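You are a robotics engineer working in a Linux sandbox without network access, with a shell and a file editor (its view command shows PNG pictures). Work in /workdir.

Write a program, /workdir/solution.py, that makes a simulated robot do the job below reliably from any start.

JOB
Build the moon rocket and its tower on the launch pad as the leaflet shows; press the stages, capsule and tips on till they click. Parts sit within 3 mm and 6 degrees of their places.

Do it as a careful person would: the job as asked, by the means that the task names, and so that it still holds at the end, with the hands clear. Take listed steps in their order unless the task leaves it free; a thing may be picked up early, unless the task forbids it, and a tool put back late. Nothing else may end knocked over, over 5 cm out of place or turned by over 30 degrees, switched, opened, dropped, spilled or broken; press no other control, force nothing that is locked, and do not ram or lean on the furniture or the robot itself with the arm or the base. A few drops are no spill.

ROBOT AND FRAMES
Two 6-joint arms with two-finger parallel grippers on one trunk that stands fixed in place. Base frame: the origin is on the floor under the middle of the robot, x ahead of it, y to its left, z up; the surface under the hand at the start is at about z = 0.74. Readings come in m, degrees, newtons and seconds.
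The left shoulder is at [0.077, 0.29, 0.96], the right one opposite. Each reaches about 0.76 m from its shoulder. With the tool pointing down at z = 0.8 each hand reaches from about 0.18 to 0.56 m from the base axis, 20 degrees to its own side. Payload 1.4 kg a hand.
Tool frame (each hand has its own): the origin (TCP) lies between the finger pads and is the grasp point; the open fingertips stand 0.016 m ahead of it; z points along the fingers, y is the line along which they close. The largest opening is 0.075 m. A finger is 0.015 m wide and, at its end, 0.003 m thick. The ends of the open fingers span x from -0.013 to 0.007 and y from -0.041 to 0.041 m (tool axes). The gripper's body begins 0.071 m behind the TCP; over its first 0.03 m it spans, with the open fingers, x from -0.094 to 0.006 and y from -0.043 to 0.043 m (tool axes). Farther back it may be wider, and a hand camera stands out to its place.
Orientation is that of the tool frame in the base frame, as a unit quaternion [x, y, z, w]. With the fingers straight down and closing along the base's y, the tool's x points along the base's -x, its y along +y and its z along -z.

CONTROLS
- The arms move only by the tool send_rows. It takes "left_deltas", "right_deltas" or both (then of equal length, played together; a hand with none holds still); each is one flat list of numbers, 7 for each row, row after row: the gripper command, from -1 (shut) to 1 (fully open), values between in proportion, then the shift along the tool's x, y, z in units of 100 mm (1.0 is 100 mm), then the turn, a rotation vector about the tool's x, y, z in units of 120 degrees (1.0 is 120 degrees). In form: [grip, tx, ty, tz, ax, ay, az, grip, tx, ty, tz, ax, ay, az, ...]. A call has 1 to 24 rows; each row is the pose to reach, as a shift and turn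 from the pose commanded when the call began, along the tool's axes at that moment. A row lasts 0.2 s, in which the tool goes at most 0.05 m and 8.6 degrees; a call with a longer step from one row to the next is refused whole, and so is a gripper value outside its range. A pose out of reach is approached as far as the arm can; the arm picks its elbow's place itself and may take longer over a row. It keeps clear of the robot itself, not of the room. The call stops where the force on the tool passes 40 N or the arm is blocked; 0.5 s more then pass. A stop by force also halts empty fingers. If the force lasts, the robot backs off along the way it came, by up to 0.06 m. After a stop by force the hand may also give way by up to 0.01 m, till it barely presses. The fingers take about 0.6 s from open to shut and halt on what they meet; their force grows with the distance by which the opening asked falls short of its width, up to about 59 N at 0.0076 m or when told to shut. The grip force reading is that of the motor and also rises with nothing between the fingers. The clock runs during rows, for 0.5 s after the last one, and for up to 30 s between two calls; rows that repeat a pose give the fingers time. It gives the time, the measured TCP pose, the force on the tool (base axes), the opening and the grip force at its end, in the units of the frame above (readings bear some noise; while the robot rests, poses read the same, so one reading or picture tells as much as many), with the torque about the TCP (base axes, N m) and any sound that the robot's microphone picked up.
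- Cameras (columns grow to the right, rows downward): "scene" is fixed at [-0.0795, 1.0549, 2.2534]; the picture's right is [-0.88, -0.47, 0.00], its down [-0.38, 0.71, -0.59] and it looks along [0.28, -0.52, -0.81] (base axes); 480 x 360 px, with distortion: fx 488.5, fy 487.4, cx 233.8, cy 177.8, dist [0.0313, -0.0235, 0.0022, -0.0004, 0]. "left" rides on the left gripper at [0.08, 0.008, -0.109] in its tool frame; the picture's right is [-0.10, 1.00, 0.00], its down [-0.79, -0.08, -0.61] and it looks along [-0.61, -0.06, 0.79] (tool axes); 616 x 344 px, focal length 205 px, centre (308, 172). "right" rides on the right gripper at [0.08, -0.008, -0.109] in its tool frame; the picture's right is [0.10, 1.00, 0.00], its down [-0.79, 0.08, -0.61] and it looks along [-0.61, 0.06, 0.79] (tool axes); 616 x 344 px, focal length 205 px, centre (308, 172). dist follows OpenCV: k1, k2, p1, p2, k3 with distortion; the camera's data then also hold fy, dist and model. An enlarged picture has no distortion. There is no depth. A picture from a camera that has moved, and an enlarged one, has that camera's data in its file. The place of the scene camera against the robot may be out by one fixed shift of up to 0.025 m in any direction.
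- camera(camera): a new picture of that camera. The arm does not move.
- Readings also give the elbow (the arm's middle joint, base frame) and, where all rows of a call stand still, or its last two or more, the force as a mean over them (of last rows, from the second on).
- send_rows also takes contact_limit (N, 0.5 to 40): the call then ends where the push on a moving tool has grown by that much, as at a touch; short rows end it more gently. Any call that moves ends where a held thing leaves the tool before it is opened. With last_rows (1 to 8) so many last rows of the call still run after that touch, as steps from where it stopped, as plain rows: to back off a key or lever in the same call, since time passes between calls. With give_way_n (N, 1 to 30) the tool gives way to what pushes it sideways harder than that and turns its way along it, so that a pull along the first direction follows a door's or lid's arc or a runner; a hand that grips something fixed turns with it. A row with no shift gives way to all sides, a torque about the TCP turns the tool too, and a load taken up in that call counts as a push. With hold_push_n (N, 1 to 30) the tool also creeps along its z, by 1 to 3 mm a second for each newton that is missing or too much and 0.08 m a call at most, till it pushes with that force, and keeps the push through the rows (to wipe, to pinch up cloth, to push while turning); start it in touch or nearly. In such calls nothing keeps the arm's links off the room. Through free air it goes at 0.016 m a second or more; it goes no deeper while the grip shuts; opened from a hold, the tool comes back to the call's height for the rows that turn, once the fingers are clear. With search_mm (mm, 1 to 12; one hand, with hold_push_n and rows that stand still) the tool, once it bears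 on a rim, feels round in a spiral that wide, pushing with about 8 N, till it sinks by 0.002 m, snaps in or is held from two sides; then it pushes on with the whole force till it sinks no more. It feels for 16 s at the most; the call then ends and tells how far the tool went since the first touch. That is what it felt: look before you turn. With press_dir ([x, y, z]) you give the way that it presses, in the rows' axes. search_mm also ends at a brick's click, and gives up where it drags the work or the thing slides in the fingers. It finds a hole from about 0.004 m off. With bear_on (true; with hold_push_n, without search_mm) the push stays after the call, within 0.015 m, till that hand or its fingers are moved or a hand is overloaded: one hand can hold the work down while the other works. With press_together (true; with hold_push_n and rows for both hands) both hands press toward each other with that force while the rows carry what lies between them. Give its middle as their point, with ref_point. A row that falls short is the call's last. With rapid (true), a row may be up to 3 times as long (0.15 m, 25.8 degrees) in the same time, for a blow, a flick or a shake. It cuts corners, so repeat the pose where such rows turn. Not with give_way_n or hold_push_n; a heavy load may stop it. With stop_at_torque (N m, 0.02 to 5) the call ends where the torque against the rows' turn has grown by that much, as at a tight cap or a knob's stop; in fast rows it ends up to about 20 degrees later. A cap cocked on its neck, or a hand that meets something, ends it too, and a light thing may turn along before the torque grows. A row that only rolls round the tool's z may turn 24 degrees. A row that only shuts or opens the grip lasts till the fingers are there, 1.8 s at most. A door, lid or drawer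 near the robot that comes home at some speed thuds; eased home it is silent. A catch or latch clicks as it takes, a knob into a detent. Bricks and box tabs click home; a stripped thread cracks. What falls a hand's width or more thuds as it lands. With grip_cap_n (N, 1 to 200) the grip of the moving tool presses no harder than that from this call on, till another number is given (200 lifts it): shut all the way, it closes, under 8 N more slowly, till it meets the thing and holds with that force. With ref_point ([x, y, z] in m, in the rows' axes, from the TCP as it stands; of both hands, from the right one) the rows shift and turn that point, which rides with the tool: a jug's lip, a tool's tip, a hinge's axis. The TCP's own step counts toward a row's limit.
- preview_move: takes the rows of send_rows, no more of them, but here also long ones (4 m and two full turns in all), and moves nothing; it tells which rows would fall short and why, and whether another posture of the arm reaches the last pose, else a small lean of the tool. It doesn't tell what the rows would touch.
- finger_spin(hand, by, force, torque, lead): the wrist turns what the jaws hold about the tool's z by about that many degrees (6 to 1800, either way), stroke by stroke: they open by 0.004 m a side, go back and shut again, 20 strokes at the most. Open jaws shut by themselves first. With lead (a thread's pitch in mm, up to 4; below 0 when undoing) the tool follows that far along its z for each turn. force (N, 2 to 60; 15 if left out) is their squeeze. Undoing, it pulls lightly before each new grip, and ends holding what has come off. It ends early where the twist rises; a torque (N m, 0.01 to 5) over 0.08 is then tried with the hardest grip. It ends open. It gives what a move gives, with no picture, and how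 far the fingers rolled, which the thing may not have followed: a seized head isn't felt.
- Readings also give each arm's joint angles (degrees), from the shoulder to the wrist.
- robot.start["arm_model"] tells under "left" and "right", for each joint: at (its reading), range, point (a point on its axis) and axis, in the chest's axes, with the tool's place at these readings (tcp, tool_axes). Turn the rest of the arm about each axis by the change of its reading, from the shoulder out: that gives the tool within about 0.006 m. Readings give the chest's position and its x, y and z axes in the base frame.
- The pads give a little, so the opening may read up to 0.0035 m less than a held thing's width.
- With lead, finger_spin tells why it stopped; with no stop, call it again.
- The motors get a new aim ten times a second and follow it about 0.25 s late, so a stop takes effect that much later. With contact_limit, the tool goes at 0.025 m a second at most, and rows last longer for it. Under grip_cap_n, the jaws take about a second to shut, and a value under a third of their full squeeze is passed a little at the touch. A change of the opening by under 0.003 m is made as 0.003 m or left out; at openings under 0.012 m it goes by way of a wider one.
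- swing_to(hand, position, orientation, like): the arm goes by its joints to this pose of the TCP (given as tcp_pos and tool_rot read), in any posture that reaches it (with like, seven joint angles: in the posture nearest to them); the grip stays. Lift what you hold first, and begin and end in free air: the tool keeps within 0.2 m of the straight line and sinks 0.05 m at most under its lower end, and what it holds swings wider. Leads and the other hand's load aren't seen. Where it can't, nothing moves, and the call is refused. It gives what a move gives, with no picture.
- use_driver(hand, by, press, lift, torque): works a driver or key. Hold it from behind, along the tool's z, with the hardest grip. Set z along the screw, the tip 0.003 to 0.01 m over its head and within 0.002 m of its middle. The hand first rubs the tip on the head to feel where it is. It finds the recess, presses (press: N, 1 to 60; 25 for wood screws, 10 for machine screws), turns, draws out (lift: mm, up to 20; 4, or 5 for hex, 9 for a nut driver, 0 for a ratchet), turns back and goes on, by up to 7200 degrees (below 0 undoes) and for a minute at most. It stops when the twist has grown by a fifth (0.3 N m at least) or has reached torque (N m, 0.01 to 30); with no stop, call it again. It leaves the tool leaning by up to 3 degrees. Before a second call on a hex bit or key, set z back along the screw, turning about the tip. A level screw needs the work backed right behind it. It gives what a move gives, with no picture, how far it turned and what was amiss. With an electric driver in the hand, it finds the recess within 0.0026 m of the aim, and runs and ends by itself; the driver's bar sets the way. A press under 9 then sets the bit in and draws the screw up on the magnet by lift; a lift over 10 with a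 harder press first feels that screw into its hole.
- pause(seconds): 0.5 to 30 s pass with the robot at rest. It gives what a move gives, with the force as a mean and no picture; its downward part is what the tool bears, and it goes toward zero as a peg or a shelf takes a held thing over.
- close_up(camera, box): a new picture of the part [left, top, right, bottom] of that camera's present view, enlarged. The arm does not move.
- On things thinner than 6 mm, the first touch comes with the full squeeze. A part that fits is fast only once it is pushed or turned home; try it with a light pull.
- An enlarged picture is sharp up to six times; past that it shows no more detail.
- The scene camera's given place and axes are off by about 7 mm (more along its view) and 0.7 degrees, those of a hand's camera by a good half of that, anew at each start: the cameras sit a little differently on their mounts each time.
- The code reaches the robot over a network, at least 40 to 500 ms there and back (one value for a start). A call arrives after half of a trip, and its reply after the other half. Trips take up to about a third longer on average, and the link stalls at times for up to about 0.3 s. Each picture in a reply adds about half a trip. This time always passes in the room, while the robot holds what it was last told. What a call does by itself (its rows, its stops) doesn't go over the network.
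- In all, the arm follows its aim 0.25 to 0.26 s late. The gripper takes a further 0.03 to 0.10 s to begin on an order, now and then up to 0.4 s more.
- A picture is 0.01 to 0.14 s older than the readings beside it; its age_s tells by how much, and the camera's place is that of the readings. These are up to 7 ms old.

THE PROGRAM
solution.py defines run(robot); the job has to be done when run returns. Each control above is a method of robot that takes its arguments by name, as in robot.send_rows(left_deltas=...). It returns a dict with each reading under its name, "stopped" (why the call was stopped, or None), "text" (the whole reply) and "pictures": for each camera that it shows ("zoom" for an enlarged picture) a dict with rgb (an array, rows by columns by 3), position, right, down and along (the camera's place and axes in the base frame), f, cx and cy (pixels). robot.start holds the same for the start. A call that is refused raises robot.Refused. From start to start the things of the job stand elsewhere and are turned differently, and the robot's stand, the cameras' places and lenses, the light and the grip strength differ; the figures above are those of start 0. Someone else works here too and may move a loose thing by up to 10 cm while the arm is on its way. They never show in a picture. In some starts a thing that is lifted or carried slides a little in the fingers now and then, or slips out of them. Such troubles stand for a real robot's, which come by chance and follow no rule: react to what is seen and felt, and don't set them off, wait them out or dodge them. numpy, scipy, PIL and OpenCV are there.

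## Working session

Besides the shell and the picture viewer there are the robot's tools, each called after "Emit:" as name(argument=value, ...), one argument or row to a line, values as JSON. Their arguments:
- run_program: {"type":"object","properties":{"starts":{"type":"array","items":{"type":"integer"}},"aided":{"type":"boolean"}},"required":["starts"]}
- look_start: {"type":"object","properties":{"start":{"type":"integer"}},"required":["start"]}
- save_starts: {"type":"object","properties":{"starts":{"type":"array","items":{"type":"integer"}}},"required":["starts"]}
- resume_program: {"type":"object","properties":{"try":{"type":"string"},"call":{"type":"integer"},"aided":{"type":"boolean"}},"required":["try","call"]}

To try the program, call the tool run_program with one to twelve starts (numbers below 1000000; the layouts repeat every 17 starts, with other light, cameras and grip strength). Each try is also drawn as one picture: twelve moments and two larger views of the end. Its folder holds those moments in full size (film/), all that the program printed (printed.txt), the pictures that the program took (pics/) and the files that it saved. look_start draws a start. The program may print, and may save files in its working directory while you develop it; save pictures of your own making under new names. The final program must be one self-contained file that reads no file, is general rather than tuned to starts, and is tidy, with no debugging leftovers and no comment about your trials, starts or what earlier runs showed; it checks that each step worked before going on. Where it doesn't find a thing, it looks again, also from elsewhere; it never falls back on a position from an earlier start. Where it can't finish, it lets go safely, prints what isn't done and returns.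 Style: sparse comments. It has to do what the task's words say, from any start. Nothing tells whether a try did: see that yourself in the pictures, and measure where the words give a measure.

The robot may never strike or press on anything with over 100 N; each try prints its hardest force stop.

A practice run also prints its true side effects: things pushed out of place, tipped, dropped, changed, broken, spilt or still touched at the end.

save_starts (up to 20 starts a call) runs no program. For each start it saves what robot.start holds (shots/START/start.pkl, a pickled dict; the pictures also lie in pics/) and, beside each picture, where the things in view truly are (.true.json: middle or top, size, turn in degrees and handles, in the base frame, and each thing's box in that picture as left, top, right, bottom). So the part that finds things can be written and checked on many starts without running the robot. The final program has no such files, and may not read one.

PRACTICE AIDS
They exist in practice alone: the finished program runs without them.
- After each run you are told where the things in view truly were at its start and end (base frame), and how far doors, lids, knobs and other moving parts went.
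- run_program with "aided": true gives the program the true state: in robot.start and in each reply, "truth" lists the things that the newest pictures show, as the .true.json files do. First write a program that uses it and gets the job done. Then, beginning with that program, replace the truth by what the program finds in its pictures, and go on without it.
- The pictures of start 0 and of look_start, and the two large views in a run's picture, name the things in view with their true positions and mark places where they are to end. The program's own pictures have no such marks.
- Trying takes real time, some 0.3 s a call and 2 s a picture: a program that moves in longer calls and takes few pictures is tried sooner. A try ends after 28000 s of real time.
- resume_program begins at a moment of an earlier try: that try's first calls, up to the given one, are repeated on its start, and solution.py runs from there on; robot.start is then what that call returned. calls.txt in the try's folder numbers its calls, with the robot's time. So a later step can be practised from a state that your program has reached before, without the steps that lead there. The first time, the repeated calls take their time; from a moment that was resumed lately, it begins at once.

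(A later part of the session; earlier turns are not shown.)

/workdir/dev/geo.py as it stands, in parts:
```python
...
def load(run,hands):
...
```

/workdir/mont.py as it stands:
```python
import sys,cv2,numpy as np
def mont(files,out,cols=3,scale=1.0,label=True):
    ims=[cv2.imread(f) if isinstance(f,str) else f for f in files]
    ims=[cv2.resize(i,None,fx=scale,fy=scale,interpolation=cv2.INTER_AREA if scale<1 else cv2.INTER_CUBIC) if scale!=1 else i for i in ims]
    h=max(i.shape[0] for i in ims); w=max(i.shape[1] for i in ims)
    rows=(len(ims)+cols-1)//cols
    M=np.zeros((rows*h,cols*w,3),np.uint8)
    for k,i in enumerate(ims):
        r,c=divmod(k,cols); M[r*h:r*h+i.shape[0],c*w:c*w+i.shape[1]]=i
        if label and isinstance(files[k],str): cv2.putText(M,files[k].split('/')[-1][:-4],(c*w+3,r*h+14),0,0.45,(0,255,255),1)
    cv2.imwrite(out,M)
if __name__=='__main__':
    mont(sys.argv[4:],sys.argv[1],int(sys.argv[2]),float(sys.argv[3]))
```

```bash
cd /workdir; cat dev/vis.py dev/shapes.py dev/parts.py
```

```text
import cv2
from kin import *

MAT_Z = 0.748

class View:
    """A picture with its pinhole and the camera's pose T (camera to world)."""
    def __init__(self, pic, T=None):
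        self.rgb = np.ascontiguousarray(pic['rgb'])
        self.f, self.c = float(pic['f']), np.array([pic['cx'], pic['cy']], float) - 0.5
        U, _, Vt = np.linalg.svd(np.c_[pic['right'], pic['down'], pic['along']])
        self.T_read = pose(U @ Vt, pic['position'])
        self.T = self.T_read.copy() if T is None else T
        self.h, self.w = self.rgb.shape[:2]
        self.near, self.cache = [], {}

    def blurred(self, step):
        level = int(round(np.log2(step) * 1.5))
        if level not in self.cache:
            self.cache[level] = cv2.GaussianBlur(self.rgb.astype(np.float32), (0, 0), 0.7 * 2 ** (level / 1.5))
        return self.cache[level]

    def pix(self, Pc):
        return Pc[..., :2] / np.maximum(Pc[..., 2:], 1e-3) * self.f + self.c

    def project(self, P):
        return self.pix((np.asarray(P) - self.T[:3, 3]) @ self.T[:3, :3])

    def rays(self, uv):
        uv = np.asarray(uv, float)
        return np.concatenate([(uv - self.c) / self.f, np.ones(uv.shape[:-1] + (1,))], -1)

    def on_plane(self, uv, z):
        d = self.rays(uv) @ self.T[:3, :3].T
        return self.T[:3, 3] + d * ((z - self.T[2, 3]) / d[..., 2:])


def green_mask(rgb):
    f = cv2.GaussianBlur(rgb, (0, 0), 1.5).astype(np.float32) + 4
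    r, g, b = f[..., 0], f[..., 1], f[..., 2]
    return (g > 1.1 * r) & (g > 0.98 * b) & (g > 25)


def ridge_points(view, sigma=1.1):
    g = np.log(view.rgb.astype(np.float32) @ np.float32([0.45, 0.35, 0.2]) + 12)
    g = cv2.GaussianBlur(g, (0, 0), sigma)
    gy, gx = np.gradient(g)
    gxx = cv2.Sobel(g, cv2.CV_32F, 2, 0, ksize=3) / 4
    gyy = cv2.Sobel(g, cv2.CV_32F, 0, 2, ksize=3) / 4
    gxy = cv2.Sobel(g, cv2.CV_32F, 1, 1, ksize=3) / 4
    half = np.hypot((gxx - gyy) / 2, gxy)
    low = (gxx + gyy) / 2 - half
    ang = 0.5 * np.arctan2(-2 * gxy, gyy - gxx)
    nx, ny = np.cos(ang), np.sin(ang)
    t = -(gx * nx + gy * ny) / np.minimum(low, -1e-6)
    mask = cv2.erode(green_mask(view.rgb).astype(np.uint8), np.ones((5, 5), np.uint8)) > 0
    mask[:3] = mask[-3:] = mask[:, :3] = mask[:, -3:] = False
    ok = mask & (low < -0.004) & (np.abs(t) < 0.55) & (np.abs(low + 2 * half) < -0.6 * low)
    v, u = np.nonzero(ok)
    uv = np.c_[u + (t * nx)[ok], v + (t * ny)[ok]]
    a = view.rays(uv)
    b = np.c_[-ny[ok], nx[ok], np.zeros(len(u))]
    n = np.cross(a, b)
    return a, n / np.linalg.norm(n, axis=1)[:, None], -low[ok], np.full(len(u), view.f)


def grid_pose(views, T0, debug=False):
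    """Camera pose from the mat's grid, whose lines are taken to lie at whole centimetres of x and y."""
    ray, nrm, power, f = (np.concatenate(x) for x in zip(*[ridge_points(v) for v in views]))
    R, p = T0[:3, :3].copy(), T0[:3, 3].copy()
    d = ray @ R.T
    steep = -d[:, 2] / np.linalg.norm(d, axis=1)
    pitch_px = 0.01 * f * steep ** 2 / (p[2] - MAT_Z) * (ray ** 2).sum(1) ** 0.5
    keep = np.nonzero((steep > 0.2) & (pitch_px > 4))[0]
    if len(keep) < 300:
        return None
    keep = keep[np.argsort(-np.minimum(power[keep], np.percentile(power[keep], 60)) * np.random.default_rng(0).random(len(keep)))[:9000]]
    ray, nrm, power, f, pitch_px = ray[keep], nrm[keep], power[keep], f[keep], pitch_px[keep]
    idx = np.arange(len(ray))
    w0 = np.minimum(power / np.median(power), 3)
    for scale in (0.15, 0.12, 0.1, 0.08, 0.06, 0.05, 0.05, 0.04, 0.04, 0.04):
        n = nrm @ R.T
        axis = (np.abs(n[:, 0]) < np.abs(n[:, 1])).astype(int)
        along = np.eye(3)[1 - axis]
        e = (n * along).sum(1)
        J = np.cross(n, along)
        w = w0 / (1 + (e / scale) ** 2) ** 2
        R = rotv(-np.linalg.solve((J.T * w) @ J + 1e-3 * np.eye(3), J.T @ (w * e))) @ R
    good = np.abs(e) < 0.15
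    ray, power, f, axis, w0, pitch_px = ray[good], power[good], f[good], axis[good], w0[good], pitch_px[good]
    idx = np.arange(len(ray))
    if min((axis == 0).sum(), (axis == 1).sum()) < 100:
        return None
    d = ray @ R.T
    flat = d[:, :2] / -d[:, 2:]
    h0 = p[2] - MAT_Z
    wp = w0 * np.minimum(pitch_px, 12)
    sample = flat[::max(1, len(flat) // 150)]
    near = np.exp(-((flat[None] - sample[:, None]) ** 2).sum(2) * (h0 / 0.06) ** 2)
    dens = np.minimum(near @ (wp * (axis == 0)), near @ (wp * (axis == 1)))
    centre = sample[np.argmax(dens)]
    dist = np.linalg.norm(flat - centre, axis=1) * h0
    wl = wp * np.exp(-(dist / 0.06) ** 2)
    hs = h0 + np.arange(-0.035, 0.035, 0.001)
    coord = (flat - centre)[idx, axis]
    sel = wl > 0.02
    wave = np.exp(2j * np.pi * hs[:, None] * coord[sel] / 0.01) * wl[sel]
    S = np.stack([wave[:, axis[sel] == k].sum(1) for k in (0, 1)], 1)
    best = np.argmax(np.abs(S).sum(1))
    h = hs[best]
    at = p[:2] + centre * h
    shift = -np.angle(S[best]) / (2 * np.pi) * 0.01 - at
    p = np.r_[p[:2] + (shift + 0.005) % 0.01 - 0.005, MAT_Z + h]
    for reach in (0.05, 0.06, 0.08, 0.1, 0.13, 0.17, 0.22, 0.3, 1, 1, 1):
        d = ray @ R.T
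        s = (MAT_Z - p[2]) / d[:, 2]
        X = p + d * s[:, None]
        x = X[idx, axis]
        e = (x + 0.005) % 0.01 - 0.005
        g = np.eye(3)[axis] - EZ * (d[idx, axis] / d[:, 2])[:, None]
        J = np.c_[g, np.cross(X - p, g)]
        px = np.linalg.norm(g, axis=1) * s / f
        sig = np.minimum(0.0015, px * 0.7 + (0.0006 if reach < 1 else 0.00005))
        w = w0 * (dist < reach) / (1 + (e / sig) ** 2) ** 2 / px ** 2
        H = (J.T * w) @ J
        step = -np.linalg.solve(H + np.diag([1e2] * 3 + [1e3] * 3), J.T @ (w * e))
        p, R = p + step[:3], rotv(step[3:]) @ R
    wrap = np.round((T0[:2, 3] - p[:2]) / 0.01) * 0.01
    p[:2] += wrap
    x = x + wrap[axis]
    inl = np.abs(e) < np.minimum(0.001, px + 0.0001)
    phase, contrast = [], []
    for k in (0, 1):
        line = np.round(x / 0.01).astype(int) % 5
        m = np.array([np.sum((power * inl * (axis == k))[line == i]) for i in range(5)])
        o = np.argsort(-m)
        phase.append(o[0]); contrast.append(m[o[0]] / (m[o[1]] + 1e-9))
    info = dict(share=np.average(inl, weights=w0), n=int(inl.sum()), phase=np.array(phase), contrast=np.array(contrast),
                sd=np.sqrt(np.diag(np.linalg.inv(H))), rms=np.sqrt(np.mean((e / px)[inl] ** 2)))
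    return pose(R, p), info
from vis import *
from scipy.spatial import ConvexHull


class Shape:
    """A rigid body made of turned and flat-faced pieces, given in millimetres."""

    def __init__(self):
        self.solids, self.cones, self.rows = [], [], []

    def line(self, a, b, n1, n2=None, step=2.0):
        a, b = np.array(a, float), np.array(b, float)
        k = max(1, int(round(norm(b - a) / step)))
        P = a + (b - a) * (np.arange(k)[:, None] + 0.5) / k
        self.rows.append(np.c_[P * MM, np.tile(np.r_[unit(b - a), unit(n1), unit(n1 if n2 is None else n2)], (k, 1))])
        return self

    def circle(self, r, z, n1, n2=None, at=(0, 0), keep=None, step=2.0):
        """n1 and n2 are the (outward, upward) normals of the faces that meet in the circle."""
        a = np.linspace(0, 2 * np.pi, max(16, int(2 * np.pi * r / step)), endpoint=False) + 0.05
        out = np.c_[np.cos(a), np.sin(a), 0 * a]
        P = out * r + (*at, z)
        rows = np.c_[P * MM, np.cross(EZ, out), unit(out * n1[0] + EZ * n1[1]), unit(out * (n2 or n1)[0] + EZ * (n2 or n1)[1])]
        self.rows.append(rows if keep is None else rows[keep(P)])
        return self

    def solid(self, points):
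        planes = np.unique(np.round(ConvexHull(np.array(points, float) * MM).equations, 6), axis=0)
        self.solids.append((planes, np.array(points, float) * MM))
        return self

    def lathe(self, profile, at=(0, 0), smooth=25, keep=None):
        """The profile runs from the bottom to the top as (radius, height) pairs."""
        p = np.array([(0, profile[0][1]), *profile, (0, profile[-1][1])], float)
        d = unit(np.diff(p, axis=0))
        n = np.c_[d[:, 1], -d[:, 0]]
        ring = np.c_[np.cos(np.arange(12) * np.pi / 6), np.sin(np.arange(12) * np.pi / 6)]
        piece = []
        for i in range(1, len(p) - 1):
            if d[i - 1] @ d[i] < np.cos(rad(smooth)):
                self.circle(p[i, 0], p[i, 1], tuple(n[i - 1]), tuple(n[i]), at, keep)
            if p[i + 1, 1] > p[i, 1]:
                self.cones.append(np.r_[at, p[i], p[i + 1]] * MM)
            piece.append(np.c_[ring * p[i, 0] + at, np.full(12, p[i, 1])])
            if i == len(p) - 2 or d[i - 1, 0] * d[i, 1] - d[i - 1, 1] * d[i, 0] < -1e-6:
                if np.ptp(np.vstack(piece)[:, 2]) > 0:
                    self.solid(np.vstack(piece))
                piece = piece[-1:]
        return self

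    def prism(self, outline, axis, low, high, edges=True):
        """A convex outline, counter-clockwise about the given coordinate axis, drawn out along it."""
        ends = [np.roll(np.c_[np.full(len(outline), c), outline], axis, 1) for c in (low, high)]
        e = np.eye(3)[axis]
        side = unit(np.cross(np.roll(ends[0], -1, 0) - ends[0], e))
        for i in range(len(outline) if edges else 0):
            self.line(ends[0][i], ends[1][i], side[i - 1], side[i])
            for V, n in zip(ends, (-e, e)):
                self.line(V[i], V[(i + 1) % len(V)], side[i], n)
        return self.solid(np.vstack(ends))

    def box(self, x0, x1, y0, y1, z0, z1, edges=True):
        return self.prism([(x0, y0), (x1, y0), (x1, y1), (x0, y1)], 2, z0, z1, edges)

    def loop(self, corners, z, n=EZ):
        for a, b in zip(corners, corners[1:] + corners[:1]):
            self.line((*a, z), (*b, z), n)
        return self

    def done(self):
        self.edges = np.vstack(self.rows) if self.rows else np.zeros((0, 12))
        self.cones = np.array(self.cones).reshape(-1, 6)
        self.planes = np.vstack([s[0] for s in self.solids]).astype(np.float32)
        self.first = np.cumsum([0] + [len(s[0]) for s in self.solids[:-1]])
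        self.points = np.vstack([s[1] for s in self.solids])
        self.low, self.high = self.points.min(0), self.points.max(0)
        self.middle = (self.low + self.high) / 2
        self.radius = norm(self.points - self.middle, axis=1).max()
        return self

    def hides(self, P, eye, slack=0.0004):
        """Which of the points lie behind the body as seen from the eye; all in the body's frame."""
        out = np.zeros(len(P), bool)
        d = P - eye
        t = np.clip((d @ (self.middle - eye)) / (d * d).sum(1), 0, 1)
        near = norm(eye + d * t[:, None] - self.middle, axis=1) < self.radius + max(0, -slack)
        if near.any():
            a = P[near].astype(np.float32) @ self.planes[:, :3].T + (self.planes[:, 3] + np.float32(slack))
            b = self.planes[:, :3] @ eye.astype(np.float32) + (self.planes[:, 3] + np.float32(slack))
            with np.errstate(divide='ignore', invalid='ignore'):
                t = a / (a - b)
            enter = np.maximum.reduceat(np.where(a > 0, np.where(b > 0, 2, t), 0), self.first, axis=1)
            leave = np.minimum.reduceat(np.where((b > 0) & (a <= 0), t, 1), self.first, axis=1)
            out[near] = (enter < leave).any(1)
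        return out

    def outline(self, eye):
        """Points and directions of the edges and contours that face the eye."""
        E = self.edges
        to_eye = unit(eye - E[:, :3])
        facing = np.maximum((E[:, 6:9] * to_eye).sum(1), (E[:, 9:12] * to_eye).sum(1)) > 0.03
        P, D = [E[facing, :3]], [E[facing, 3:6]]
        for x, y, r0, z0, r1, z1 in self.cones:
            c = (r0 + (r1 - r0) * (eye[2] - z0) / (z1 - z0)) / np.hypot(eye[0] - x, eye[1] - y)
            if abs(c) < 0.98:
                k = max(1, int(np.hypot(z1 - z0, r1 - r0) / 0.0015))
                for a in np.arctan2(eye[1] - y, eye[0] - x) + np.array([-1, 1]) * np.arccos(c):
                    A, B = (np.array([x + r * np.cos(a), y + r * np.sin(a), z]) for r, z in ((r0, z0), (r1, z1)))
                    P.append(A + (B - A) * (np.arange(k)[:, None] + 0.5) / k)
                    D.append(np.tile(unit(B - A), (k, 1)))
        return np.vstack(P), np.vstack(D)


def visible_outline(shape, T, view, others=(), most=400):
    eye = view.T[:3, 3]
    P, D = shape.outline(apply(inv(T), eye))
    W = apply(T, P)
    uv = view.project(W)
    keep = np.nonzero((uv > 3).all(1) & (uv < (view.w - 4, view.h - 4)).all(1) & ((W - eye) @ view.T[:3, 2] > 0.02))[0]
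    keep = keep[np.linspace(0, len(keep) - 1, min(len(keep), 2 * most)).astype(int)]
    keep = keep[~shape.hides(P[keep], apply(inv(T), eye))]
    for other, To, *slack in (*others, *view.near):
        keep = keep[~other.hides(apply(inv(To), W[keep]), apply(inv(To), eye), *slack)]
    keep = keep[np.linspace(0, len(keep) - 1, min(len(keep), most)).astype(int)]
    return P[keep], D[keep]


def edge_profiles(view, uv, n, reach):
    """Edge strength along each normal, within reach pixels either way; also the step between samples."""
    step = max(1.0, reach / 7)
    image = view.blurred(step)
    k = np.arange(-int(np.ceil(reach / step)) - 2, int(np.ceil(reach / step)) + 3) * step
    at = (uv[:, None] + n[:, None] * k[:, None]).astype(np.float32)
    side = (n[:, None, ::-1] * (1, -1) * 1.3 * step).astype(np.float32)
    v = sum(cv2.remap(image, at + s * side, None, cv2.INTER_LINEAR, borderMode=cv2.BORDER_REPLICATE) for s in (-1, 0, 1)) / 3
    level = cv2.blur(v, (7, 1), borderType=cv2.BORDER_REPLICATE)[:, 1:-1] + 18
    g = (v[:, 2:] - v[:, :-2]) / level
    mean = g.mean(2)
    return np.sqrt(mean ** 2 + 3 * ((g - mean[..., None]) ** 2).sum(2)), k[1:-1], step


def find_edges(view, uv, n, reach):
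    """Offsets and strengths of the three best edges on each normal."""
    g, k, step = edge_profiles(view, uv, n, reach)
    a, b, c = g[:, :-2], g[:, 1:-1], g[:, 2:]
    peak = np.where((b >= a) & (b > c), b, 0)
    offset = k[1:-1] + step * 0.5 * (a - c) / np.minimum(a - 2 * b + c, -1e-6)
    best = np.argsort(-peak, axis=1)[:, :3]
    peak, offset = np.take_along_axis(peak, best, 1), np.take_along_axis(offset, best, 1)
    power = peak ** 2 / (peak ** 2 + 0.07 ** 2) * np.sqrt(peak / (peak.max(1, keepdims=True) + 1e-6))
    return np.where(peak > 0, offset, 0), power


def edge_rows(shape, T, view, P, D):
    W = apply(T, P)
    uv = view.project(W)
    tangent = view.project(W + 1e-4 * D @ T[:3, :3].T) - uv
    n = unit(tangent)[:, ::-1] * (1, -1)
    Pc = apply(inv(view.T), W)
    g = np.c_[n, -(n * Pc[:, :2]).sum(1) / Pc[:, 2]] * (view.f / Pc[:, 2:]) @ view.T[:3, :3].T
    seen = np.clip(norm(tangent, axis=1) / 1e-4 * Pc[:, 2] / view.f, 0, 1)
    return uv, n, np.c_[g, np.cross(W - apply(T, shape.middle), g)], seen


class Fit:
    def __init__(self, T, score, count, cov):
        self.T, self.score, self.count, self.cov = T, score, count, cov


def fit_pose(shape, T, views, spread=(0.01,) * 3 + (0.2,) * 3, reach=0.005, others=(), most=300, axes=None, fine=2.5):
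    """Moves the shape till its outline lies on the pictures' edges. spread: how far the first guess may be out."""
    T0, centre = T, shape.middle
    A = np.kron(np.eye(2), np.eye(3) if axes is None else axes)
    prior = A @ np.diag(np.asarray(spread, float) ** -2) @ A.T
    scale = [v.f / norm(apply(T, centre) - v.T[:3, 3]) for v in views]
    steps = max(1, int(np.ceil(np.log(max(reach * max(scale) / fine, 1.01)) / np.log(1.7))))
    H, hit, count = prior, 0.0, 0.0
    for it in range(steps + 2):
        if it in (0, 2, steps):
            samples = [visible_outline(shape, T, v, others, most if it >= steps else most // 2) for v in views]
        J, offset, power, width, seen = [], [], [], [], []
        for v, (P, D), s in zip(views, samples, scale):
            if len(P) > 5:
                px = max(fine, reach * s / 1.7 ** it) if it < steps else fine
                uv, n, rows, w = edge_rows(shape, T, v, P, D)
                o, p = find_edges(v, uv, n, px)
                J.append(rows), offset.append(o), power.append(p), width.append(np.full(len(P), px)), seen.append(w)
        if not J:
            return Fit(T0, 0.0, 0, np.linalg.inv(prior))
        J, offset, power, width, seen = map(np.concatenate, (J, offset, power, width, seen))
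        back = gap(T @ shift(*centre), T0 @ shift(*centre))
        x = np.zeros(6)
        for narrow in (0.6, 0.4, 0.28, 0.22):
            sigma = width * narrow
            like = power * np.exp(-0.5 * ((offset - (J @ x)[:, None]) / sigma[:, None]) ** 2)
            total = like.sum(1)
            w = seen * total / (total + 0.15) / (sigma ** 2 + 0.5) / 6
            H = prior + (J.T * w) @ J
            x = np.linalg.solve(H, prior @ back + J.T @ (w * (like * offset).sum(1) / (total + 1e-9)))
        T = moved(T @ shift(*centre), x) @ shift(*-centre)
        hit = (power * np.exp(-0.5 * ((offset - (J @ x)[:, None]) / 0.8) ** 2)).max(1) @ seen
        count = seen.sum()
    return Fit(T, hit / max(count, 1), count, np.linalg.inv(H))
from shapes import *
UP, DOWNWARD, OUT = (0, 1), (0, -1), (1, 0)
def pad_shape(d):
    h=d['h']
    s = Shape().box(-100, 100, -75, 75, 0, h)
    for x in (-d['px'], d['px']):
        for y in (-d['py'], d['py']):
            s.lathe([(d['pr'], h), (d['pr'], d['ph'] - d['pc']), (d['pr'] - d['pc'], d['ph'])], (x, y))
    s.box(-d['kx'], d['kx'], -d['ky'], d['ky'], h, d['kh'] - d['kc'])
    a,b=d['kx']-d['kc'],d['ky']-d['kc']
    s.loop([(-a,-b),(a,-b),(a,b),(-a,b)],d['kh'])
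    s.circle(d['disc'], h, UP)
    x,y,o,i=d['sx'],d['sy'],d['so'],d['si']
    s.box(x-o,x+o,y-o,y+o,h,d['sh'])
    s.loop([(x-i,y-i),(x+i,y-i),(x+i,y+i),(x-i,y+i)],d['sh'])
    for y in (-d['st'],d['st']): s.line((-100,y,h),(100,y,h),EZ)
    return s.done()
DIM=dict(pad=dict(h=16,px=38,py=17,pr=4,ph=28,pc=1.2,kx=12,ky=6,kh=28,kc=1.2,disc=28,sx=78,sy=53,so=17,si=12,sh=32,st=66))
MAKE=dict(pad=pad_shape)
```

```bash
cd /workdir; cat dev/rob.py dev/tools.py dev/geo.py; cat solution.py
```

```text
import pickle
from vis import *
np.set_printoptions(precision=2,suppress=True,linewidth=150)
DOWN=np.diag([-1.,1,-1])
class Rob:
    def __init__(s,robot):
        s.robot=robot; s.r=robot.start; s.log=[]
        s.cmd={h:tcp(s.r,h) for h in BASE}; s.grip={h:1.0 for h in BASE}
        s.X={h:inv(tcp(s.r,h))@View(s.r['pictures'][h]).T_read for h in BASE} if 'left' in s.r.get('pictures',{}) else None
        s.truth=s.r.get('truth')
    def rec(s,tag,**k):
        s.log.append(dict(tag=tag,r={a:b for a,b in s.r.items() if a not in('text','pictures')},cmd=dict(s.cmd),**k))
    def save(s): pickle.dump(s.log,open('log.pkl','wb'))
    def T(s,h): return tcp(s.r,h)
    def q(s,h): return ik(h,s.T(h))
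    def swing(s,h,T):
        s.r=s.robot.swing_to(hand=h,position=[float(x) for x in T[:3,3]],orientation=[float(x) for x in Rot.from_matrix(T[:3,:3]).as_quat()],like=[float(x) for x in q_to_reading(h,ik(h,T))])
        s.cmd[h]=T
    def rows(s,h,Ts,grip=None,**kw):
        if grip is not None: s.grip[h]=grip
        for i in range(0,len(Ts),24):
            rows=[]
            for T in Ts[i:i+24]:
                D=inv(s.cmd[h])@T
                rows+=[s.grip[h],*(D[:3,3]/0.1),*(deg(logr(D[:3,:3]))/120)]
            s.r=s.robot.send_rows(**{h+'_deltas':[float(x) for x in rows]},**kw)
            s.cmd[h]=T
            if s.r['stopped']: print('STOP',s.r['stopped']); s.cmd[h]=s.T(h); break
        return s.r
    def line(s,h,T,step=0.04,n=1,**kw):
        A=s.cmd[h]; w=logr(A[:3,:3].T@T[:3,:3]); t=T[:3,3]-A[:3,3]
        n=max(n,int(np.ceil(max(np.linalg.norm(t)/step,deg(np.linalg.norm(w))/8))))
        return s.rows(h,[pose(A[:3,:3]@rotv(w*i/n),A[:3,3]+t*i/n) for i in range(1,n+1)],**kw)
    def joints(s,h,q,**kw):
        q0=ik(h,s.cmd[h])
        for n in range(1,200):
            Ts=[fk(h,q0+(q-q0)*i/n) for i in range(n+1)]
            if all(np.linalg.norm(a[:3,3]-b[:3,3])<0.045 and np.linalg.norm(logr(a[:3,:3].T@b[:3,:3]))<rad(8.3) for a,b in zip(Ts,Ts[1:])): break
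        return s.rows(h,Ts[1:],**kw)
    def pic(s,h,centre=None,zoom=1):
        if zoom==1: r=s.robot.camera(camera=h); p=r['pictures'][h]
        else:
            w,hh=(616/zoom,344/zoom) if h!='scene' else (480/zoom,360/zoom)
            W,H=(616,344) if h!='scene' else (480,360)
            u=np.clip(centre[0],w/2,W-w/2); v=np.clip(centre[1],hh/2,H-hh/2)
            r=s.robot.close_up(camera=h,box=[float(u-w/2),float(v-hh/2),float(u+w/2),float(v+hh/2)]); p=r['pictures']['zoom']
        if 'truth' in r: s.last_truth=r['truth']
        return p
    def pix(s,h,P,C=None):
        if C is None: C=s.T(h)@s.X[h]
        c=(np.asarray(P)-C[:3,3])@C[:3,:3]
        return c[...,:2]/np.maximum(c[...,2:],1e-3)*205+[308,172]

def box_pts(x0,x1,y0,y1,z0,z1,step=0.02):
    ax=[np.linspace(a,b,max(2,int(np.ceil((b-a)/step))+1)) for a,b in((x0,x1),(y0,y1),(z0,z1))]
    return np.stack(np.meshgrid(*ax),-1).reshape(-1,3)
HULL=np.vstack([box_pts(-0.015,0.01,-0.045,0.045,0,0.016),box_pts(-0.05,0.01,-0.06,0.06,-0.04,-0.03),box_pts(-0.1,0.01,-0.085,0.085,-0.11,-0.065,0.03),box_pts(0.055,0.115,-0.04,0.04,-0.15,-0.085,0.03),box_pts(-0.09,0.0,-0.05,0.05,-0.25,-0.13,0.04)])
def free(h,T,truth,tw,m=0.025):
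    P=apply(T,HULL)
    d=P[...,2]-0.748
    for t in truth:
        c=np.array(t['centre']); s=t['size']
        r=np.hypot(s[0],s[1])/2 if t['tilt']<45 else max(s)/2+0.005
        d=np.minimum(d,np.maximum(norm(P[...,:2]-c[:2],axis=-1)-r,P[...,2]-t['foot_top_z'][1]))
    d=np.minimum(d,np.maximum(tw[0]+0.08-P[...,0]+0.25*(P[...,2]-0.74),P[...,2]-1.05))
    d=np.minimum(d,np.maximum(P[...,0]-0.14,P[...,2]-0.95))
    d=np.minimum(d,P[...,1]-(tw[1]-0.48))
    return d.min(-1)>m
def viewpoints(R,h,P,n,rng,dist=(0.16,0.3),elev=(10,90)):
    az=rng.uniform(-np.pi,np.pi,n); el=rad(rng.uniform(*elev,n)); d=rng.uniform(*dist,n)
    dirn=np.c_[np.cos(az)*np.cos(el),np.sin(az)*np.cos(el),np.sin(el)]
    C=frame_z(-dirn,unit(rng.normal(size=(n,3))),P+dirn*d[:,None])@turn(0,-rad(rng.uniform(18,30,n)))@turn(1,rad(rng.uniform(-25,25,n)))
    T=C@inv(R.X[h]); q=ik(h,T); ok=joint_room(q)>0.08
    return T[ok],q[ok],dirn[ok],d[ok]

def lag(h,T,cmd): return np.clip((ik(h,cmd)-ik(h,T))/rad(0.5),-1,1)
CALQ=[[0,0,105,55,0,0],[-30,10,85,70,20,60],[20,15,90,40,-25,-70],[-15,-10,125,25,10,30],[-35,20,70,75,-15,-40]]
def calibrate(R,h):
    cal=Calibration(h)
    for q in CALQ:
        s=SIDE[h]; R.joints(h,rad(q)*[s,1,1,1,s,s])
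        G=np.array([[0.45,y,MAT_Z] for y in np.linspace(-0.25,0.45,30)]); uv=R.pix(h,G); ok=(uv[:,0]>20)&(uv[:,0]<596)&(uv[:,1]>0)&(uv[:,1]<150)
        c=np.average(uv[ok],axis=0,weights=norm(G-(R.T(h)@R.X[h])[:3,3],axis=1)[ok]**-5) if ok.any() else [308,80]
        vs=[View(R.pic(h,[c[0]+d,80],2.2)) for d in (-80,80)]
        qq=R.q(h); lg=lag(h,R.T(h),R.cmd[h])
        o=grid_pose(vs,cal.camera(qq,lg,vs[0].T_read))
        if o and o[1]['share']>0.75:
            T=o[0]; T[0,3]-=0.01*o[1]['phase'][0]; cal.add(qq,lg,vs[0].T_read,T,0.05)
    print(h,len(cal.seen),'calibrated')
    return cal

PARK={'left':rad([45,-15,110,55,0,0]),'right':rad([-12,-25,120,55,0,0])}
def goto(R,h,q,truth,tw,rng):
    q0=ik(h,R.cmd[h]); a=np.linspace(0,1,50)[3:,None]
    for k in range(300):
        via=None if k==0 else np.r_[(q0[0]+q[0])/2,rad([10,85,50]),0,(q0[5]+q[5])/2]+rng.normal(size=6)*0.35
        path=q0+(q-q0)*a if via is None else np.vstack([q0+(via-q0)*a,via+(q-via)*a])
        if (joint_room(path)>0.03).all() and free(h,fk(h,path),truth,tw,0.03).all():
            if via is not None: R.joints(h,via)
            R.joints(h,q); return True
    return False
from vis import *
import pickle,time,sys
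sys.path.insert(0,'/workdir')
from mont import mont
np.set_printoptions(precision=2,suppress=True,linewidth=170)
def ortho(v,x0,x1,y0,y1,z,res):
    X,Y=np.meshgrid(np.arange(x1,x0,-res),np.arange(y1,y0,-res),indexing='ij')
    uv=v.project(np.stack([X,Y,X*0+z],-1)).astype(np.float32)
    return cv2.remap(v.rgb,uv[...,0],uv[...,1],cv2.INTER_CUBIC)[:,:,::-1].copy()
def gridlines(im,x0,x1,y0,y1,res,step=0.1):
    for x in np.arange(np.ceil(x0/step)*step,x1,step):
        r=int(round((x1-x)/res)); cv2.line(im,(0,r),(im.shape[1],r),(255,0,255),1); cv2.putText(im,'%.2f'%x,(2,r-2),0,0.4,(255,0,0),1)
    for y in np.arange(np.ceil(y0/step)*step,y1,step):
        c=int(round((y1-y)/res)); cv2.line(im,(c,0),(c,im.shape[0]),(255,0,255),1); cv2.putText(im,'%.2f'%y,(c+2,12),0,0.4,(255,0,0),1)
    return im
def plane_view(v,F,u0,u1,w0,w1,res,step=0.01,gamma=0.7,lines=True):
    """rectify on the x-z plane of frame F: x to the right, z up"""
    U,W=np.meshgrid(np.arange(u0,u1,res),np.arange(w1,w0,-res))
    uv=v.project(apply(F,np.stack([U,U*0,W],-1))).astype(np.float32)
    im=cv2.remap(v.rgb,uv[...,0],uv[...,1],cv2.INTER_CUBIC)[:,:,::-1]
    im=np.ascontiguousarray((255*(im/255.)**gamma).astype(np.uint8)); o=im.copy()
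    for x in np.arange(np.ceil(u0/step)*step,u1,step):
        c=int(round((x-u0)/res)); cv2.line(o,(c,0),(c,im.shape[0] if lines else 8),(255,0,255),1); cv2.putText(im,'%g'%round(x*1000),(c+1,10),0,0.35,(255,0,0),1)
    for z in np.arange(np.ceil(w0/step)*step,w1,step):
        r=int(round((w1-z)/res)); cv2.line(o,(0,r),(im.shape[1] if lines else 8,r),(255,0,255),1); cv2.putText(im,'%g'%round(z*1000),(1,r-1),0,0.35,(255,0,0),1)
    return cv2.addWeighted(im,0.7,o,0.3,0)
from shapes import *
def draw(v,items,scale=1,gamma=0.8,others=()):
    im=np.ascontiguousarray((255*(v.rgb[:,:,::-1]/255.)**gamma).astype(np.uint8))
    if scale!=1: im=cv2.resize(im,None,fx=scale,fy=scale,interpolation=cv2.INTER_CUBIC)
    for k,(s,T) in enumerate(items):
        P,D=visible_outline(s,T,v,list(others)+[o for j,o in enumerate(items) if j!=k],1500)
        for p in (v.project(apply(T,P))+0.5)*scale-0.5: cv2.circle(im,(int(p[0]*16),int(p[1]*16)),10,(255,0,255),-1,cv2.LINE_AA,4)
    return im
from tools import *
from rob import *
def load(run,hands):
    L=pickle.load(open(f'../runs/{run}/log.pkl','rb'))
    out=[]
    for h in hands:
        cal=L[-1]['cal'][h] if 'cal' in L[-1] else Calibration(h)
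        xs=[x for x in L if x['tag']=='look' and x['h']==h]
        for rep in range(2):
          for x in xs:
            if 'Tg' in x: continue
            x['q']=ik(h,tcp(x['r'],h)); x['lag']=lag(h,tcp(x['r'],h),x['cmd'][h]); x['v']=[View(p) for p in x['pics']]
            o=grid_pose(x['v'][:1],cal.camera(x['q'],x['lag'],x['v'][0].T_read))
            if o and o[1]['share']>0.8 and o[1]['n']>800:
                T=o[0]; T[0,3]-=0.01*o[1]['phase'][0]; x['Tg']=T
                cal.add(x['q'],x['lag'],x['v'][0].T_read,T,0.05 if o[1]['contrast'][0]>2 else 0.01)
        for x in xs:
            C=cal.camera(x['q'],x['lag'],x['v'][0].T_read)
            o=grid_pose(x['v'][:2],C); x['ok']=bool(o and o[1]['share']>0.75 and o[1]['n']>500)
            if x['ok']: C=o[0]
            for v in x['v']: v.T=C
            out.append(dict(name=x['name'],thing=x['thing'],v=x['v'],ok=x['ok'],run=run))
    return out
if __name__=='__main__':
    D=load('007_start7',['left'])+load('007_start8',['left'])+load('009_start9',['right'])
    pickle.dump(D,open('geo.pkl','wb'))
    print([(k,d['name'][-6:],int(d['ok'])) for k,d in enumerate(D)])
import sys
sys.path.insert(0,'/workdir/dev')
from rob import *
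def run(robot):
    R=Rob(robot); rng=np.random.default_rng(1)
    truth=R.truth
    tw=np.array([t for t in truth if t['name']=='launch tower'][0]['centre'])
    G=np.stack(np.meshgrid(np.linspace(tw[0]-0.26,tw[0]+0.03,12),np.linspace(tw[1]-0.22,tw[1]+0.55,30),[MAT_Z]),-1).reshape(-1,3)
    def gridpic(h):
        C=R.T(h)@R.X[h]; uv=R.pix(h,G,C); d=norm(G-C[:3,3],axis=1)
        ok=(uv[:,0]>20)&(uv[:,0]<596)&(uv[:,1]>10)&(uv[:,1]<150)
        if ok.sum()<3: return R.pic(h,[308,100],1.7)
        return R.pic(h,np.average(uv[ok],axis=0,weights=d[ok]**-5),1.8)
    cal={}
    R.joints('right',PARK['right'])
    cal['left']=calibrate(R,'left')
    R.joints('left',PARK['left'])
    cal['right']=calibrate(R,'right')
    h='right'; done=set()
    for t in sorted(truth,key=lambda t:t['centre'][1]):
        P=np.array(t['centre']); nm=t['name']
        if P[1]>0.1 or nm in done: continue
        big=max(t['size'])>0.09
        T,q,dirn,d=viewpoints(R,h,P,30000,rng,(0.2,0.3) if big else (0.13,0.25),(10,90))
        ok=free(h,T,truth,tw,0.032); T,q,dirn,d=T[ok],q[ok],dirn[ok],d[ok]
        got=[]
        for k in range(5):
            if len(q)==0: break
            sc=dirn[:,2]*2.5 if not got else np.min([norm(dirn-g,axis=1) for g in got],0)
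            i=np.argmax(sc-2*d)
            got.append(dirn[i])
            if not goto(R,h,q[i],truth,tw,rng): continue
            pics=[gridpic(h)]
            z=min(6,344/205*d[i]/(max(t['size'])*1.25+0.01))
            C=cal[h].camera(R.q(h),lag(h,R.T(h),R.cmd[h]),R.T(h)@R.X[h])
            pics.append(R.pic(h,R.pix(h,P,C),max(z,1.01)))
            R.rec('look',h=h,name=nm,thing=t,pics=pics)
        done.add(nm)
    goto(R,h,PARK[h],truth,tw,rng)
    R.joints('left',rad([-30,20,80,75,0,-30]))
    P=apply(R.T('left'),[-0.04,0,-0.06])
    T,q,dirn,d=viewpoints(R,'right',P,60000,rng,(0.3,0.36),(0,30))
    ok=free('right',T,truth,tw,0.03)&(apply(T,HULL)[...,1].max(-1)<-0.1); 
    i=np.argmin(dirn[ok][:,2]); goto(R,'right',q[ok][i],truth,tw,rng)
    for roll,g in ((-30,1),(60,1),(-115,1),(-30,-1),(60,-1)):
        R.joints('left',rad([-30,20,80,75,0,roll])); R.rows('left',[R.cmd['left']]*4,grip=g)
        T=R.T('left')
        R.rec('grip',g=g,pics=[R.pic('right',R.pix('right',apply(T,[0,0,-0.1])),1.5),R.pic('right',R.pix('right',apply(T,[-0.02,0,-0.03])),4)])
    R.rec('cal',cal=cal)
    R.save()
```

View /workdir/start0/pics/000_scene.png

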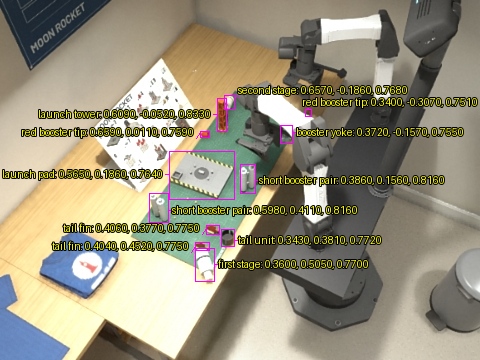

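```bash
cd /workdir; cat mont.py; ls runs runs/009_start9; ls pics; cat dev/t8.py dev/t7.py dev/t6.py; cat shots/0/pics/*scene*.true.json | head -c 2500
```

```text
import sys,cv2,numpy as np
def mont(files,out,cols=3,scale=1.0,label=True):
    ims=[cv2.imread(f) if isinstance(f,str) else f for f in files]
    ims=[cv2.resize(i,None,fx=scale,fy=scale,interpolation=cv2.INTER_AREA if scale<1 else cv2.INTER_CUBIC) if scale!=1 else i for i in ims]
    h=max(i.shape[0] for i in ims); w=max(i.shape[1] for i in ims)
    rows=(len(ims)+cols-1)//cols
    M=np.zeros((rows*h,cols*w,3),np.uint8)
    for k,i in enumerate(ims):
        r,c=divmod(k,cols); M[r*h:r*h+i.shape[0],c*w:c*w+i.shape[1]]=i
        if label and isinstance(files[k],str): cv2.putText(M,files[k].split('/')[-1][:-4],(c*w+3,r*h+14),0,0.45,(0,255,255),1)
    cv2.imwrite(out,M)
if __name__=='__main__':
    mont(sys.argv[4:],sys.argv[1],int(sys.argv[2]),float(sys.argv[3]))
runs:
002_start9
003_start9
004_start9
005_start1
005_start4
005_start9
006_start1
006_start4
006_start9
007_start7
007_start8
008_start12
009_start9

runs/009_start9:
calls.txt
film
film.png
log.pkl
pics
printed.txt
solution.py
a.png
b.png
scenes0.png
scenes1.png
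from tools import *
D=pickle.load(open('geo.pkl','rb'))
ims=[]
for k in (0,26):
    d=D[k]; t=d['thing']; F=shift(*t['centre'][:2],0.748+0.016)@turn(2,rad(t['yaw']+(1 if k==0 else 0)))@turn(0,-np.pi/2)
    ims.append(plane_view(d['v'][1],F,-0.125,0.125,-0.1,0.1,0.00036,0.02))
mont(ims,'../pics/a.png',2)
from tools import *
import json
ims=[]
for s in (5,14):
    d=pickle.load(open(f'../shots/{s}/start.pkl','rb')); v=View(d['pictures']['scene'])
    tw=[t for t in json.load(open(f'../shots/{s}/pics/000_scene.true.json'))['things'] if 'tower' in t['name']][0]
    v.T=inv(shift(*tw['centre'][:2])@turn(2,rad(tw['yaw']+90)))@v.T
    ims.append(gridlines(ortho(v,-0.45,0.55,-0.85,0.95,0.744,0.0018),-0.45,0.55,-0.85,0.95,0.0018))
mont(ims,'../pics/a.png',1)
from tools import *
from rob import *
L=pickle.load(open('../runs/009_start9/log.pkl','rb'))
cal=L[-1]['cal']; V=[]
for x in L:
    if x['tag']!='grip': continue
    Tl=tcp(x['r'],'left'); Tr=tcp(x['r'],'right')
    Tl=cal['left'].bend(ik('left',Tl),lag('left',Tl,x['cmd']['left']))@Tl
    for p in x['pics']:
        v=View(p); v.T=inv(Tl)@cal['right'].camera(ik('right',Tr),lag('right',Tr,x['cmd']['right']),v.T_read); V.append(v)
ims=[plane_view(V[7],shift(),-0.11,0.03,-0.11,0.03,0.0003,gamma=0.5),plane_view(V[5],shift(0.006)@turn(2,np.pi/2),-0.07,0.07,-0.11,0.03,0.0003,gamma=0.5),plane_view(V[9],shift(-0.0)@turn(2,np.pi/2),-0.07,0.07,-0.11,0.03,0.0003,gamma=0.5),
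     plane_view(V[6],shift(),-0.16,0.12,-0.25,0.03,0.0006,0.02),plane_view(V[4],shift(0.08)@turn(2,np.pi/2),-0.14,0.14,-0.25,0.03,0.0006,0.02),plane_view(V[2],shift(-0.04)@turn(2,np.pi/2),-0.14,0.14,-0.25,0.03,0.0006,0.02)]
mont(ims,'../pics/a.png',3)
{"time_s": 0.0, "things": [{"name": "launch pad", "centre": [0.565, 0.186, 0.764], "size": [0.2, 0.15, 0.032], "yaw": 5.0, "tilt": 0, "foot_top_z": [0.748, 0.78], "box": [169, 151, 234, 199]}, {"name": "tail unit", "centre": [0.343, 0.381, 0.772], "size": [0.044, 0.044, 0.048], "yaw": -170.0, "tilt": 0, "foot_top_z": [0.748, 0.796], "box": [221, 229, 234, 246]}, {"name": "tail fin", "centre": [0.406, 0.377, 0.775], "size": [0.008, 0.052, 0.055], "yaw": -88.0, "tilt": 0, "foot_top_z": [0.748, 0.803], "box": [206, 225, 219, 234]}, {"name": "short booster pair", "centre": [0.386, 0.156, 0.816], "size": [0.025, 0.059, 0.137], "yaw": -35.0, "tilt": 0, "foot_top_z": [0.748, 0.885], "box": [240, 164, 255, 193]}, {"name": "tail fin", "centre": [0.404, 0.452, 0.775], "size": [0.008, 0.052, 0.055], "yaw": -87.0, "tilt": 0, "foot_top_z": [0.748, 0.803], "box": [195, 242, 209, 250]}, {"name": "short booster pair", "centre": [0.598, 0.411, 0.816], "size": [0.025, 0.059, 0.137], "yaw": -99.0, "tilt": 0, "foot_top_z": [0.748, 0.885], "box": [149, 193, 168, 222]}, {"name": "booster yoke", "centre": [0.372, -0.157, 0.755], "size": [0.097, 0.059, 0.014], "yaw": -66.0, "tilt": 0, "foot_top_z": [0.748, 0.762], "box": [280, 125, 292, 143]}, {"name": "launch tower", "centre": [0.609, -0.052, 0.833], "size": [0.022, 0.022, 0.17], "yaw": -88.0, "tilt": 0, "foot_top_z": [0.748, 0.918], "box": [217, 98, 226, 131]}, {"name": "first stage", "centre": [0.36, 0.505, 0.77], "size": [0.044, 0.044, 0.11], "yaw": -134.0, "tilt": 90, "foot_top_z": [0.745, 0.794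], "box": [195, 248, 214, 281]}, {"name": "red booster tip", "centre": [0.34, -0.307, 0.751], "size": [0.025, 0.025, 0.035], "yaw": -85.0, "tilt": 101, "foot_top_z": [0.736, 0.767], "box": [305, 109, 311, 116]}, {"name": "red booster tip", "centre": [0.642, -0.12, 0.759], "size": [0.025, 0.025, 0.035], "yaw": -95.0, "tilt": 101, "foot_top_z": [0.742, 0.777]}, {"name": "red booster tip", "centre": [0.659, 0.011, 0.759], "size": [0.025, 0.025, 0.035], "yaw": -23.0, "tilt": 101, "foot_top_z": [0.742, 0.777], "box": [200, 131, 209, 137]}, {"name": "red booster tip", "centre": [0.457, -0.273, 0.759], "size": [0.025, 0.025, 0.035], "yaw": 168.0, "tilt": 101, "foot_top_z": [0.741, 0.778]}, {"name": "second stage", "centre": [0.657, -0.186, 0.768], "size": [0.044, 0.044, 0.055], "yaw": -68.0, "tilt": 98, "foot_top_z": [0.741, 0.794], "box": [224, 95, 234, 109]}, {"name": "crew capsule", "centre": [0.52, -0.119, 0.765], "size": [0.035, 0.035, 
```

```bash
cd /workdir/dev; cat > t1.py <<'E'
from tools import *
D=pickle.load(open('geo.pkl','rb'))
ks=[int(a) for a in sys.argv[2:]]
ims=[]
for k in ks:
    d=D[k]; im=np.ascontiguousarray(d['v'][1].rgb[:,:,::-1]); cv2.putText(im,'%d %s'%(k,d['ok']),(3,14),0,0.5,(0,255,255),1); ims.append(im)
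mont(ims,'../pics/a.png',int(sys.argv[1]),0.8)
E
python t1.py 3 0 1 2 3 4 5 26 27 28 29 30 31; python -c "
import pickle
from tools import *
D=pickle.load(open('geo.pkl','rb'))
for k in (0,6,11,16,21,26,32,37,42,47,52,57,62,67,72,77): print(k,D[k]['thing'],len(D[k]['v']))"
```

```text
0 {'name': 'launch pad', 'centre': [0.463, 0.173, 0.764], 'size': [0.2, 0.15, 0.032], 'yaw': -1.0, 'tilt': 0, 'foot_top_z': [0.748, 0.78]} 4
6 {'name': 'short booster pair', 'centre': [0.631, 0.238, 0.816], 'size': [0.025, 0.059, 0.137], 'yaw': 172.0, 'tilt': 0, 'foot_top_z': [0.748, 0.885]} 4
11 {'name': 'tail fin', 'centre': [0.414, 0.383, 0.775], 'size': [0.008, 0.052, 0.055], 'yaw': -91.0, 'tilt': 0, 'foot_top_z': [0.748, 0.803]} 2
16 {'name': 'tail unit', 'centre': [0.351, 0.39, 0.772], 'size': [0.044, 0.044, 0.048], 'yaw': -4.0, 'tilt': 0, 'foot_top_z': [0.748, 0.796]} 2
21 {'name': 'first stage', 'centre': [0.589, 0.394, 0.77], 'size': [0.044, 0.044, 0.11], 'yaw': 2.0, 'tilt': 90, 'foot_top_z': [0.745, 0.794]} 2
26 {'name': 'launch pad', 'centre': [0.484, 0.076, 0.764], 'size': [0.2, 0.15, 0.032], 'yaw': -3.0, 'tilt': 0, 'foot_top_z': [0.748, 0.78]} 4
32 {'name': 'short booster pair', 'centre': [0.331, 0.105, 0.816], 'size': [0.025, 0.059, 0.137], 'yaw': 34.0, 'tilt': 0, 'foot_top_z': [0.748, 0.885]} 4
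37 {'name': 'tail unit', 'centre': [0.601, 0.202, 0.772], 'size': [0.044, 0.044, 0.048], 'yaw': -107.0, 'tilt': 0, 'foot_top_z': [0.748, 0.796]} 2
42 {'name': 'tail fin', 'centre': [0.372, 0.31, 0.775], 'size': [0.008, 0.052, 0.055], 'yaw': -90.0, 'tilt': 0, 'foot_top_z': [0.748, 0.803]} 2
47 {'name': 'first stage', 'centre': [0.362, 0.461, 0.768], 'size': [0.044, 0.044, 0.11], 'yaw': 92.0, 'tilt': 81, 'foot_top_z': [0.738, 0.799]} 2
52 {'name': 'red booster tip', 'centre': [0.381, -0.258, 0.751], 'size': [0.025, 0.025, 0.035], 'yaw': 150.0, 'tilt': 101, 'foot_top_z': [0.733, 0.77]} 2
57 {'name': 'second stage', 'centre': [0.503, -0.202, 0.768], 'size': [0.044, 0.044, 0.055], 'yaw': 163.0, 'tilt': 98, 'foot_top_z': [0.739, 0.797]} 2
62 {'name': 'nose spike', 'centre': [0.542, -0.069, 0.755], 'size': [0.015, 0.015, 0.031], 'yaw': -28.0, 'tilt': 90, 'foot_top_z': [0.747, 0.764]} 2
67 {'name': 'crew capsule', 'centre': [0.61, -0.053, 0.765], 'size': [0.035, 0.035, 0.034], 'yaw': 97.0, 'tilt': 0, 'foot_top_z': [0.748, 0.782]} 2
72 {'name': 'booster yoke', 'centre': [0.345, -0.034, 0.755], 'size': [0.097, 0.059, 0.014], 'yaw': 14.0, 'tilt': 0, 'foot_top_z': [0.748, 0.762]} 2
77 {'name': 'launch tower', 'centre': [0.557, 0.008, 0.833], 'size': [0.022, 0.022, 0.17], 'yaw': -88.0, 'tilt': 0, 'foot_top_z': [0.748, 0.918]} 2
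```

View /workdir/pics/a.png

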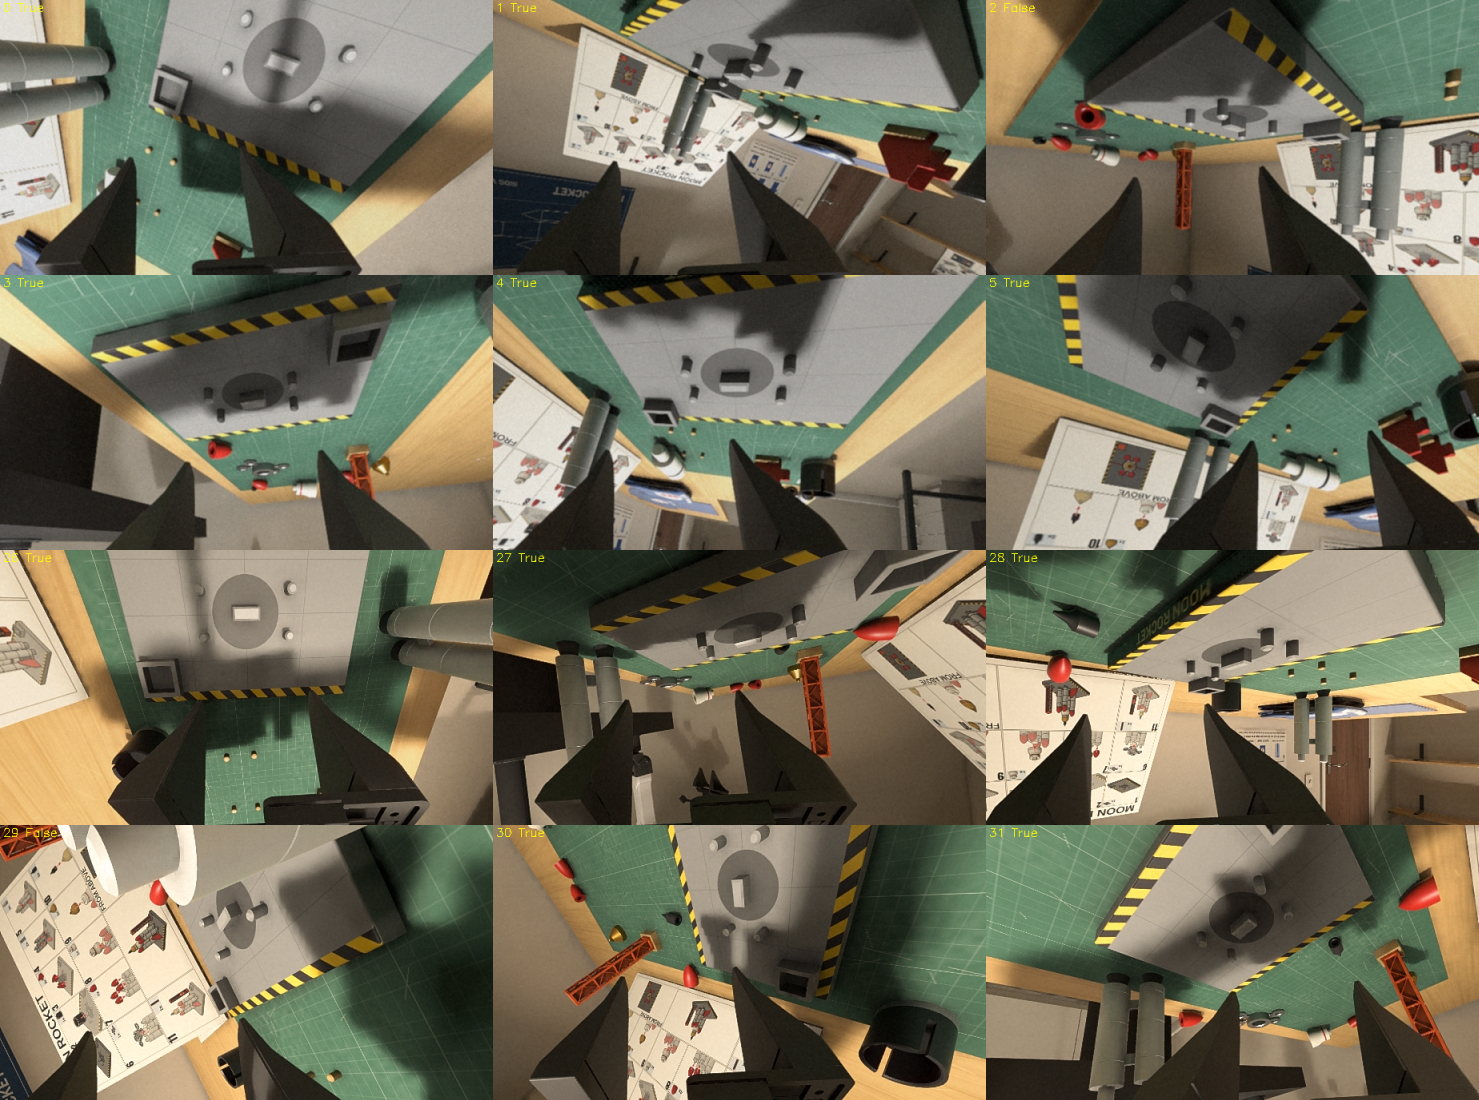

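```bash
cd /workdir/dev; python t1.py 3 16 17 18 19 20 37 38 39 40 41 11 12 13 14 15; cp ../pics/a.png ../pics/b.png; python t1.py 3 6 7 8 9 10 32 33 34 35 36 42 43 44 45 46
```

```text
(no output)
```

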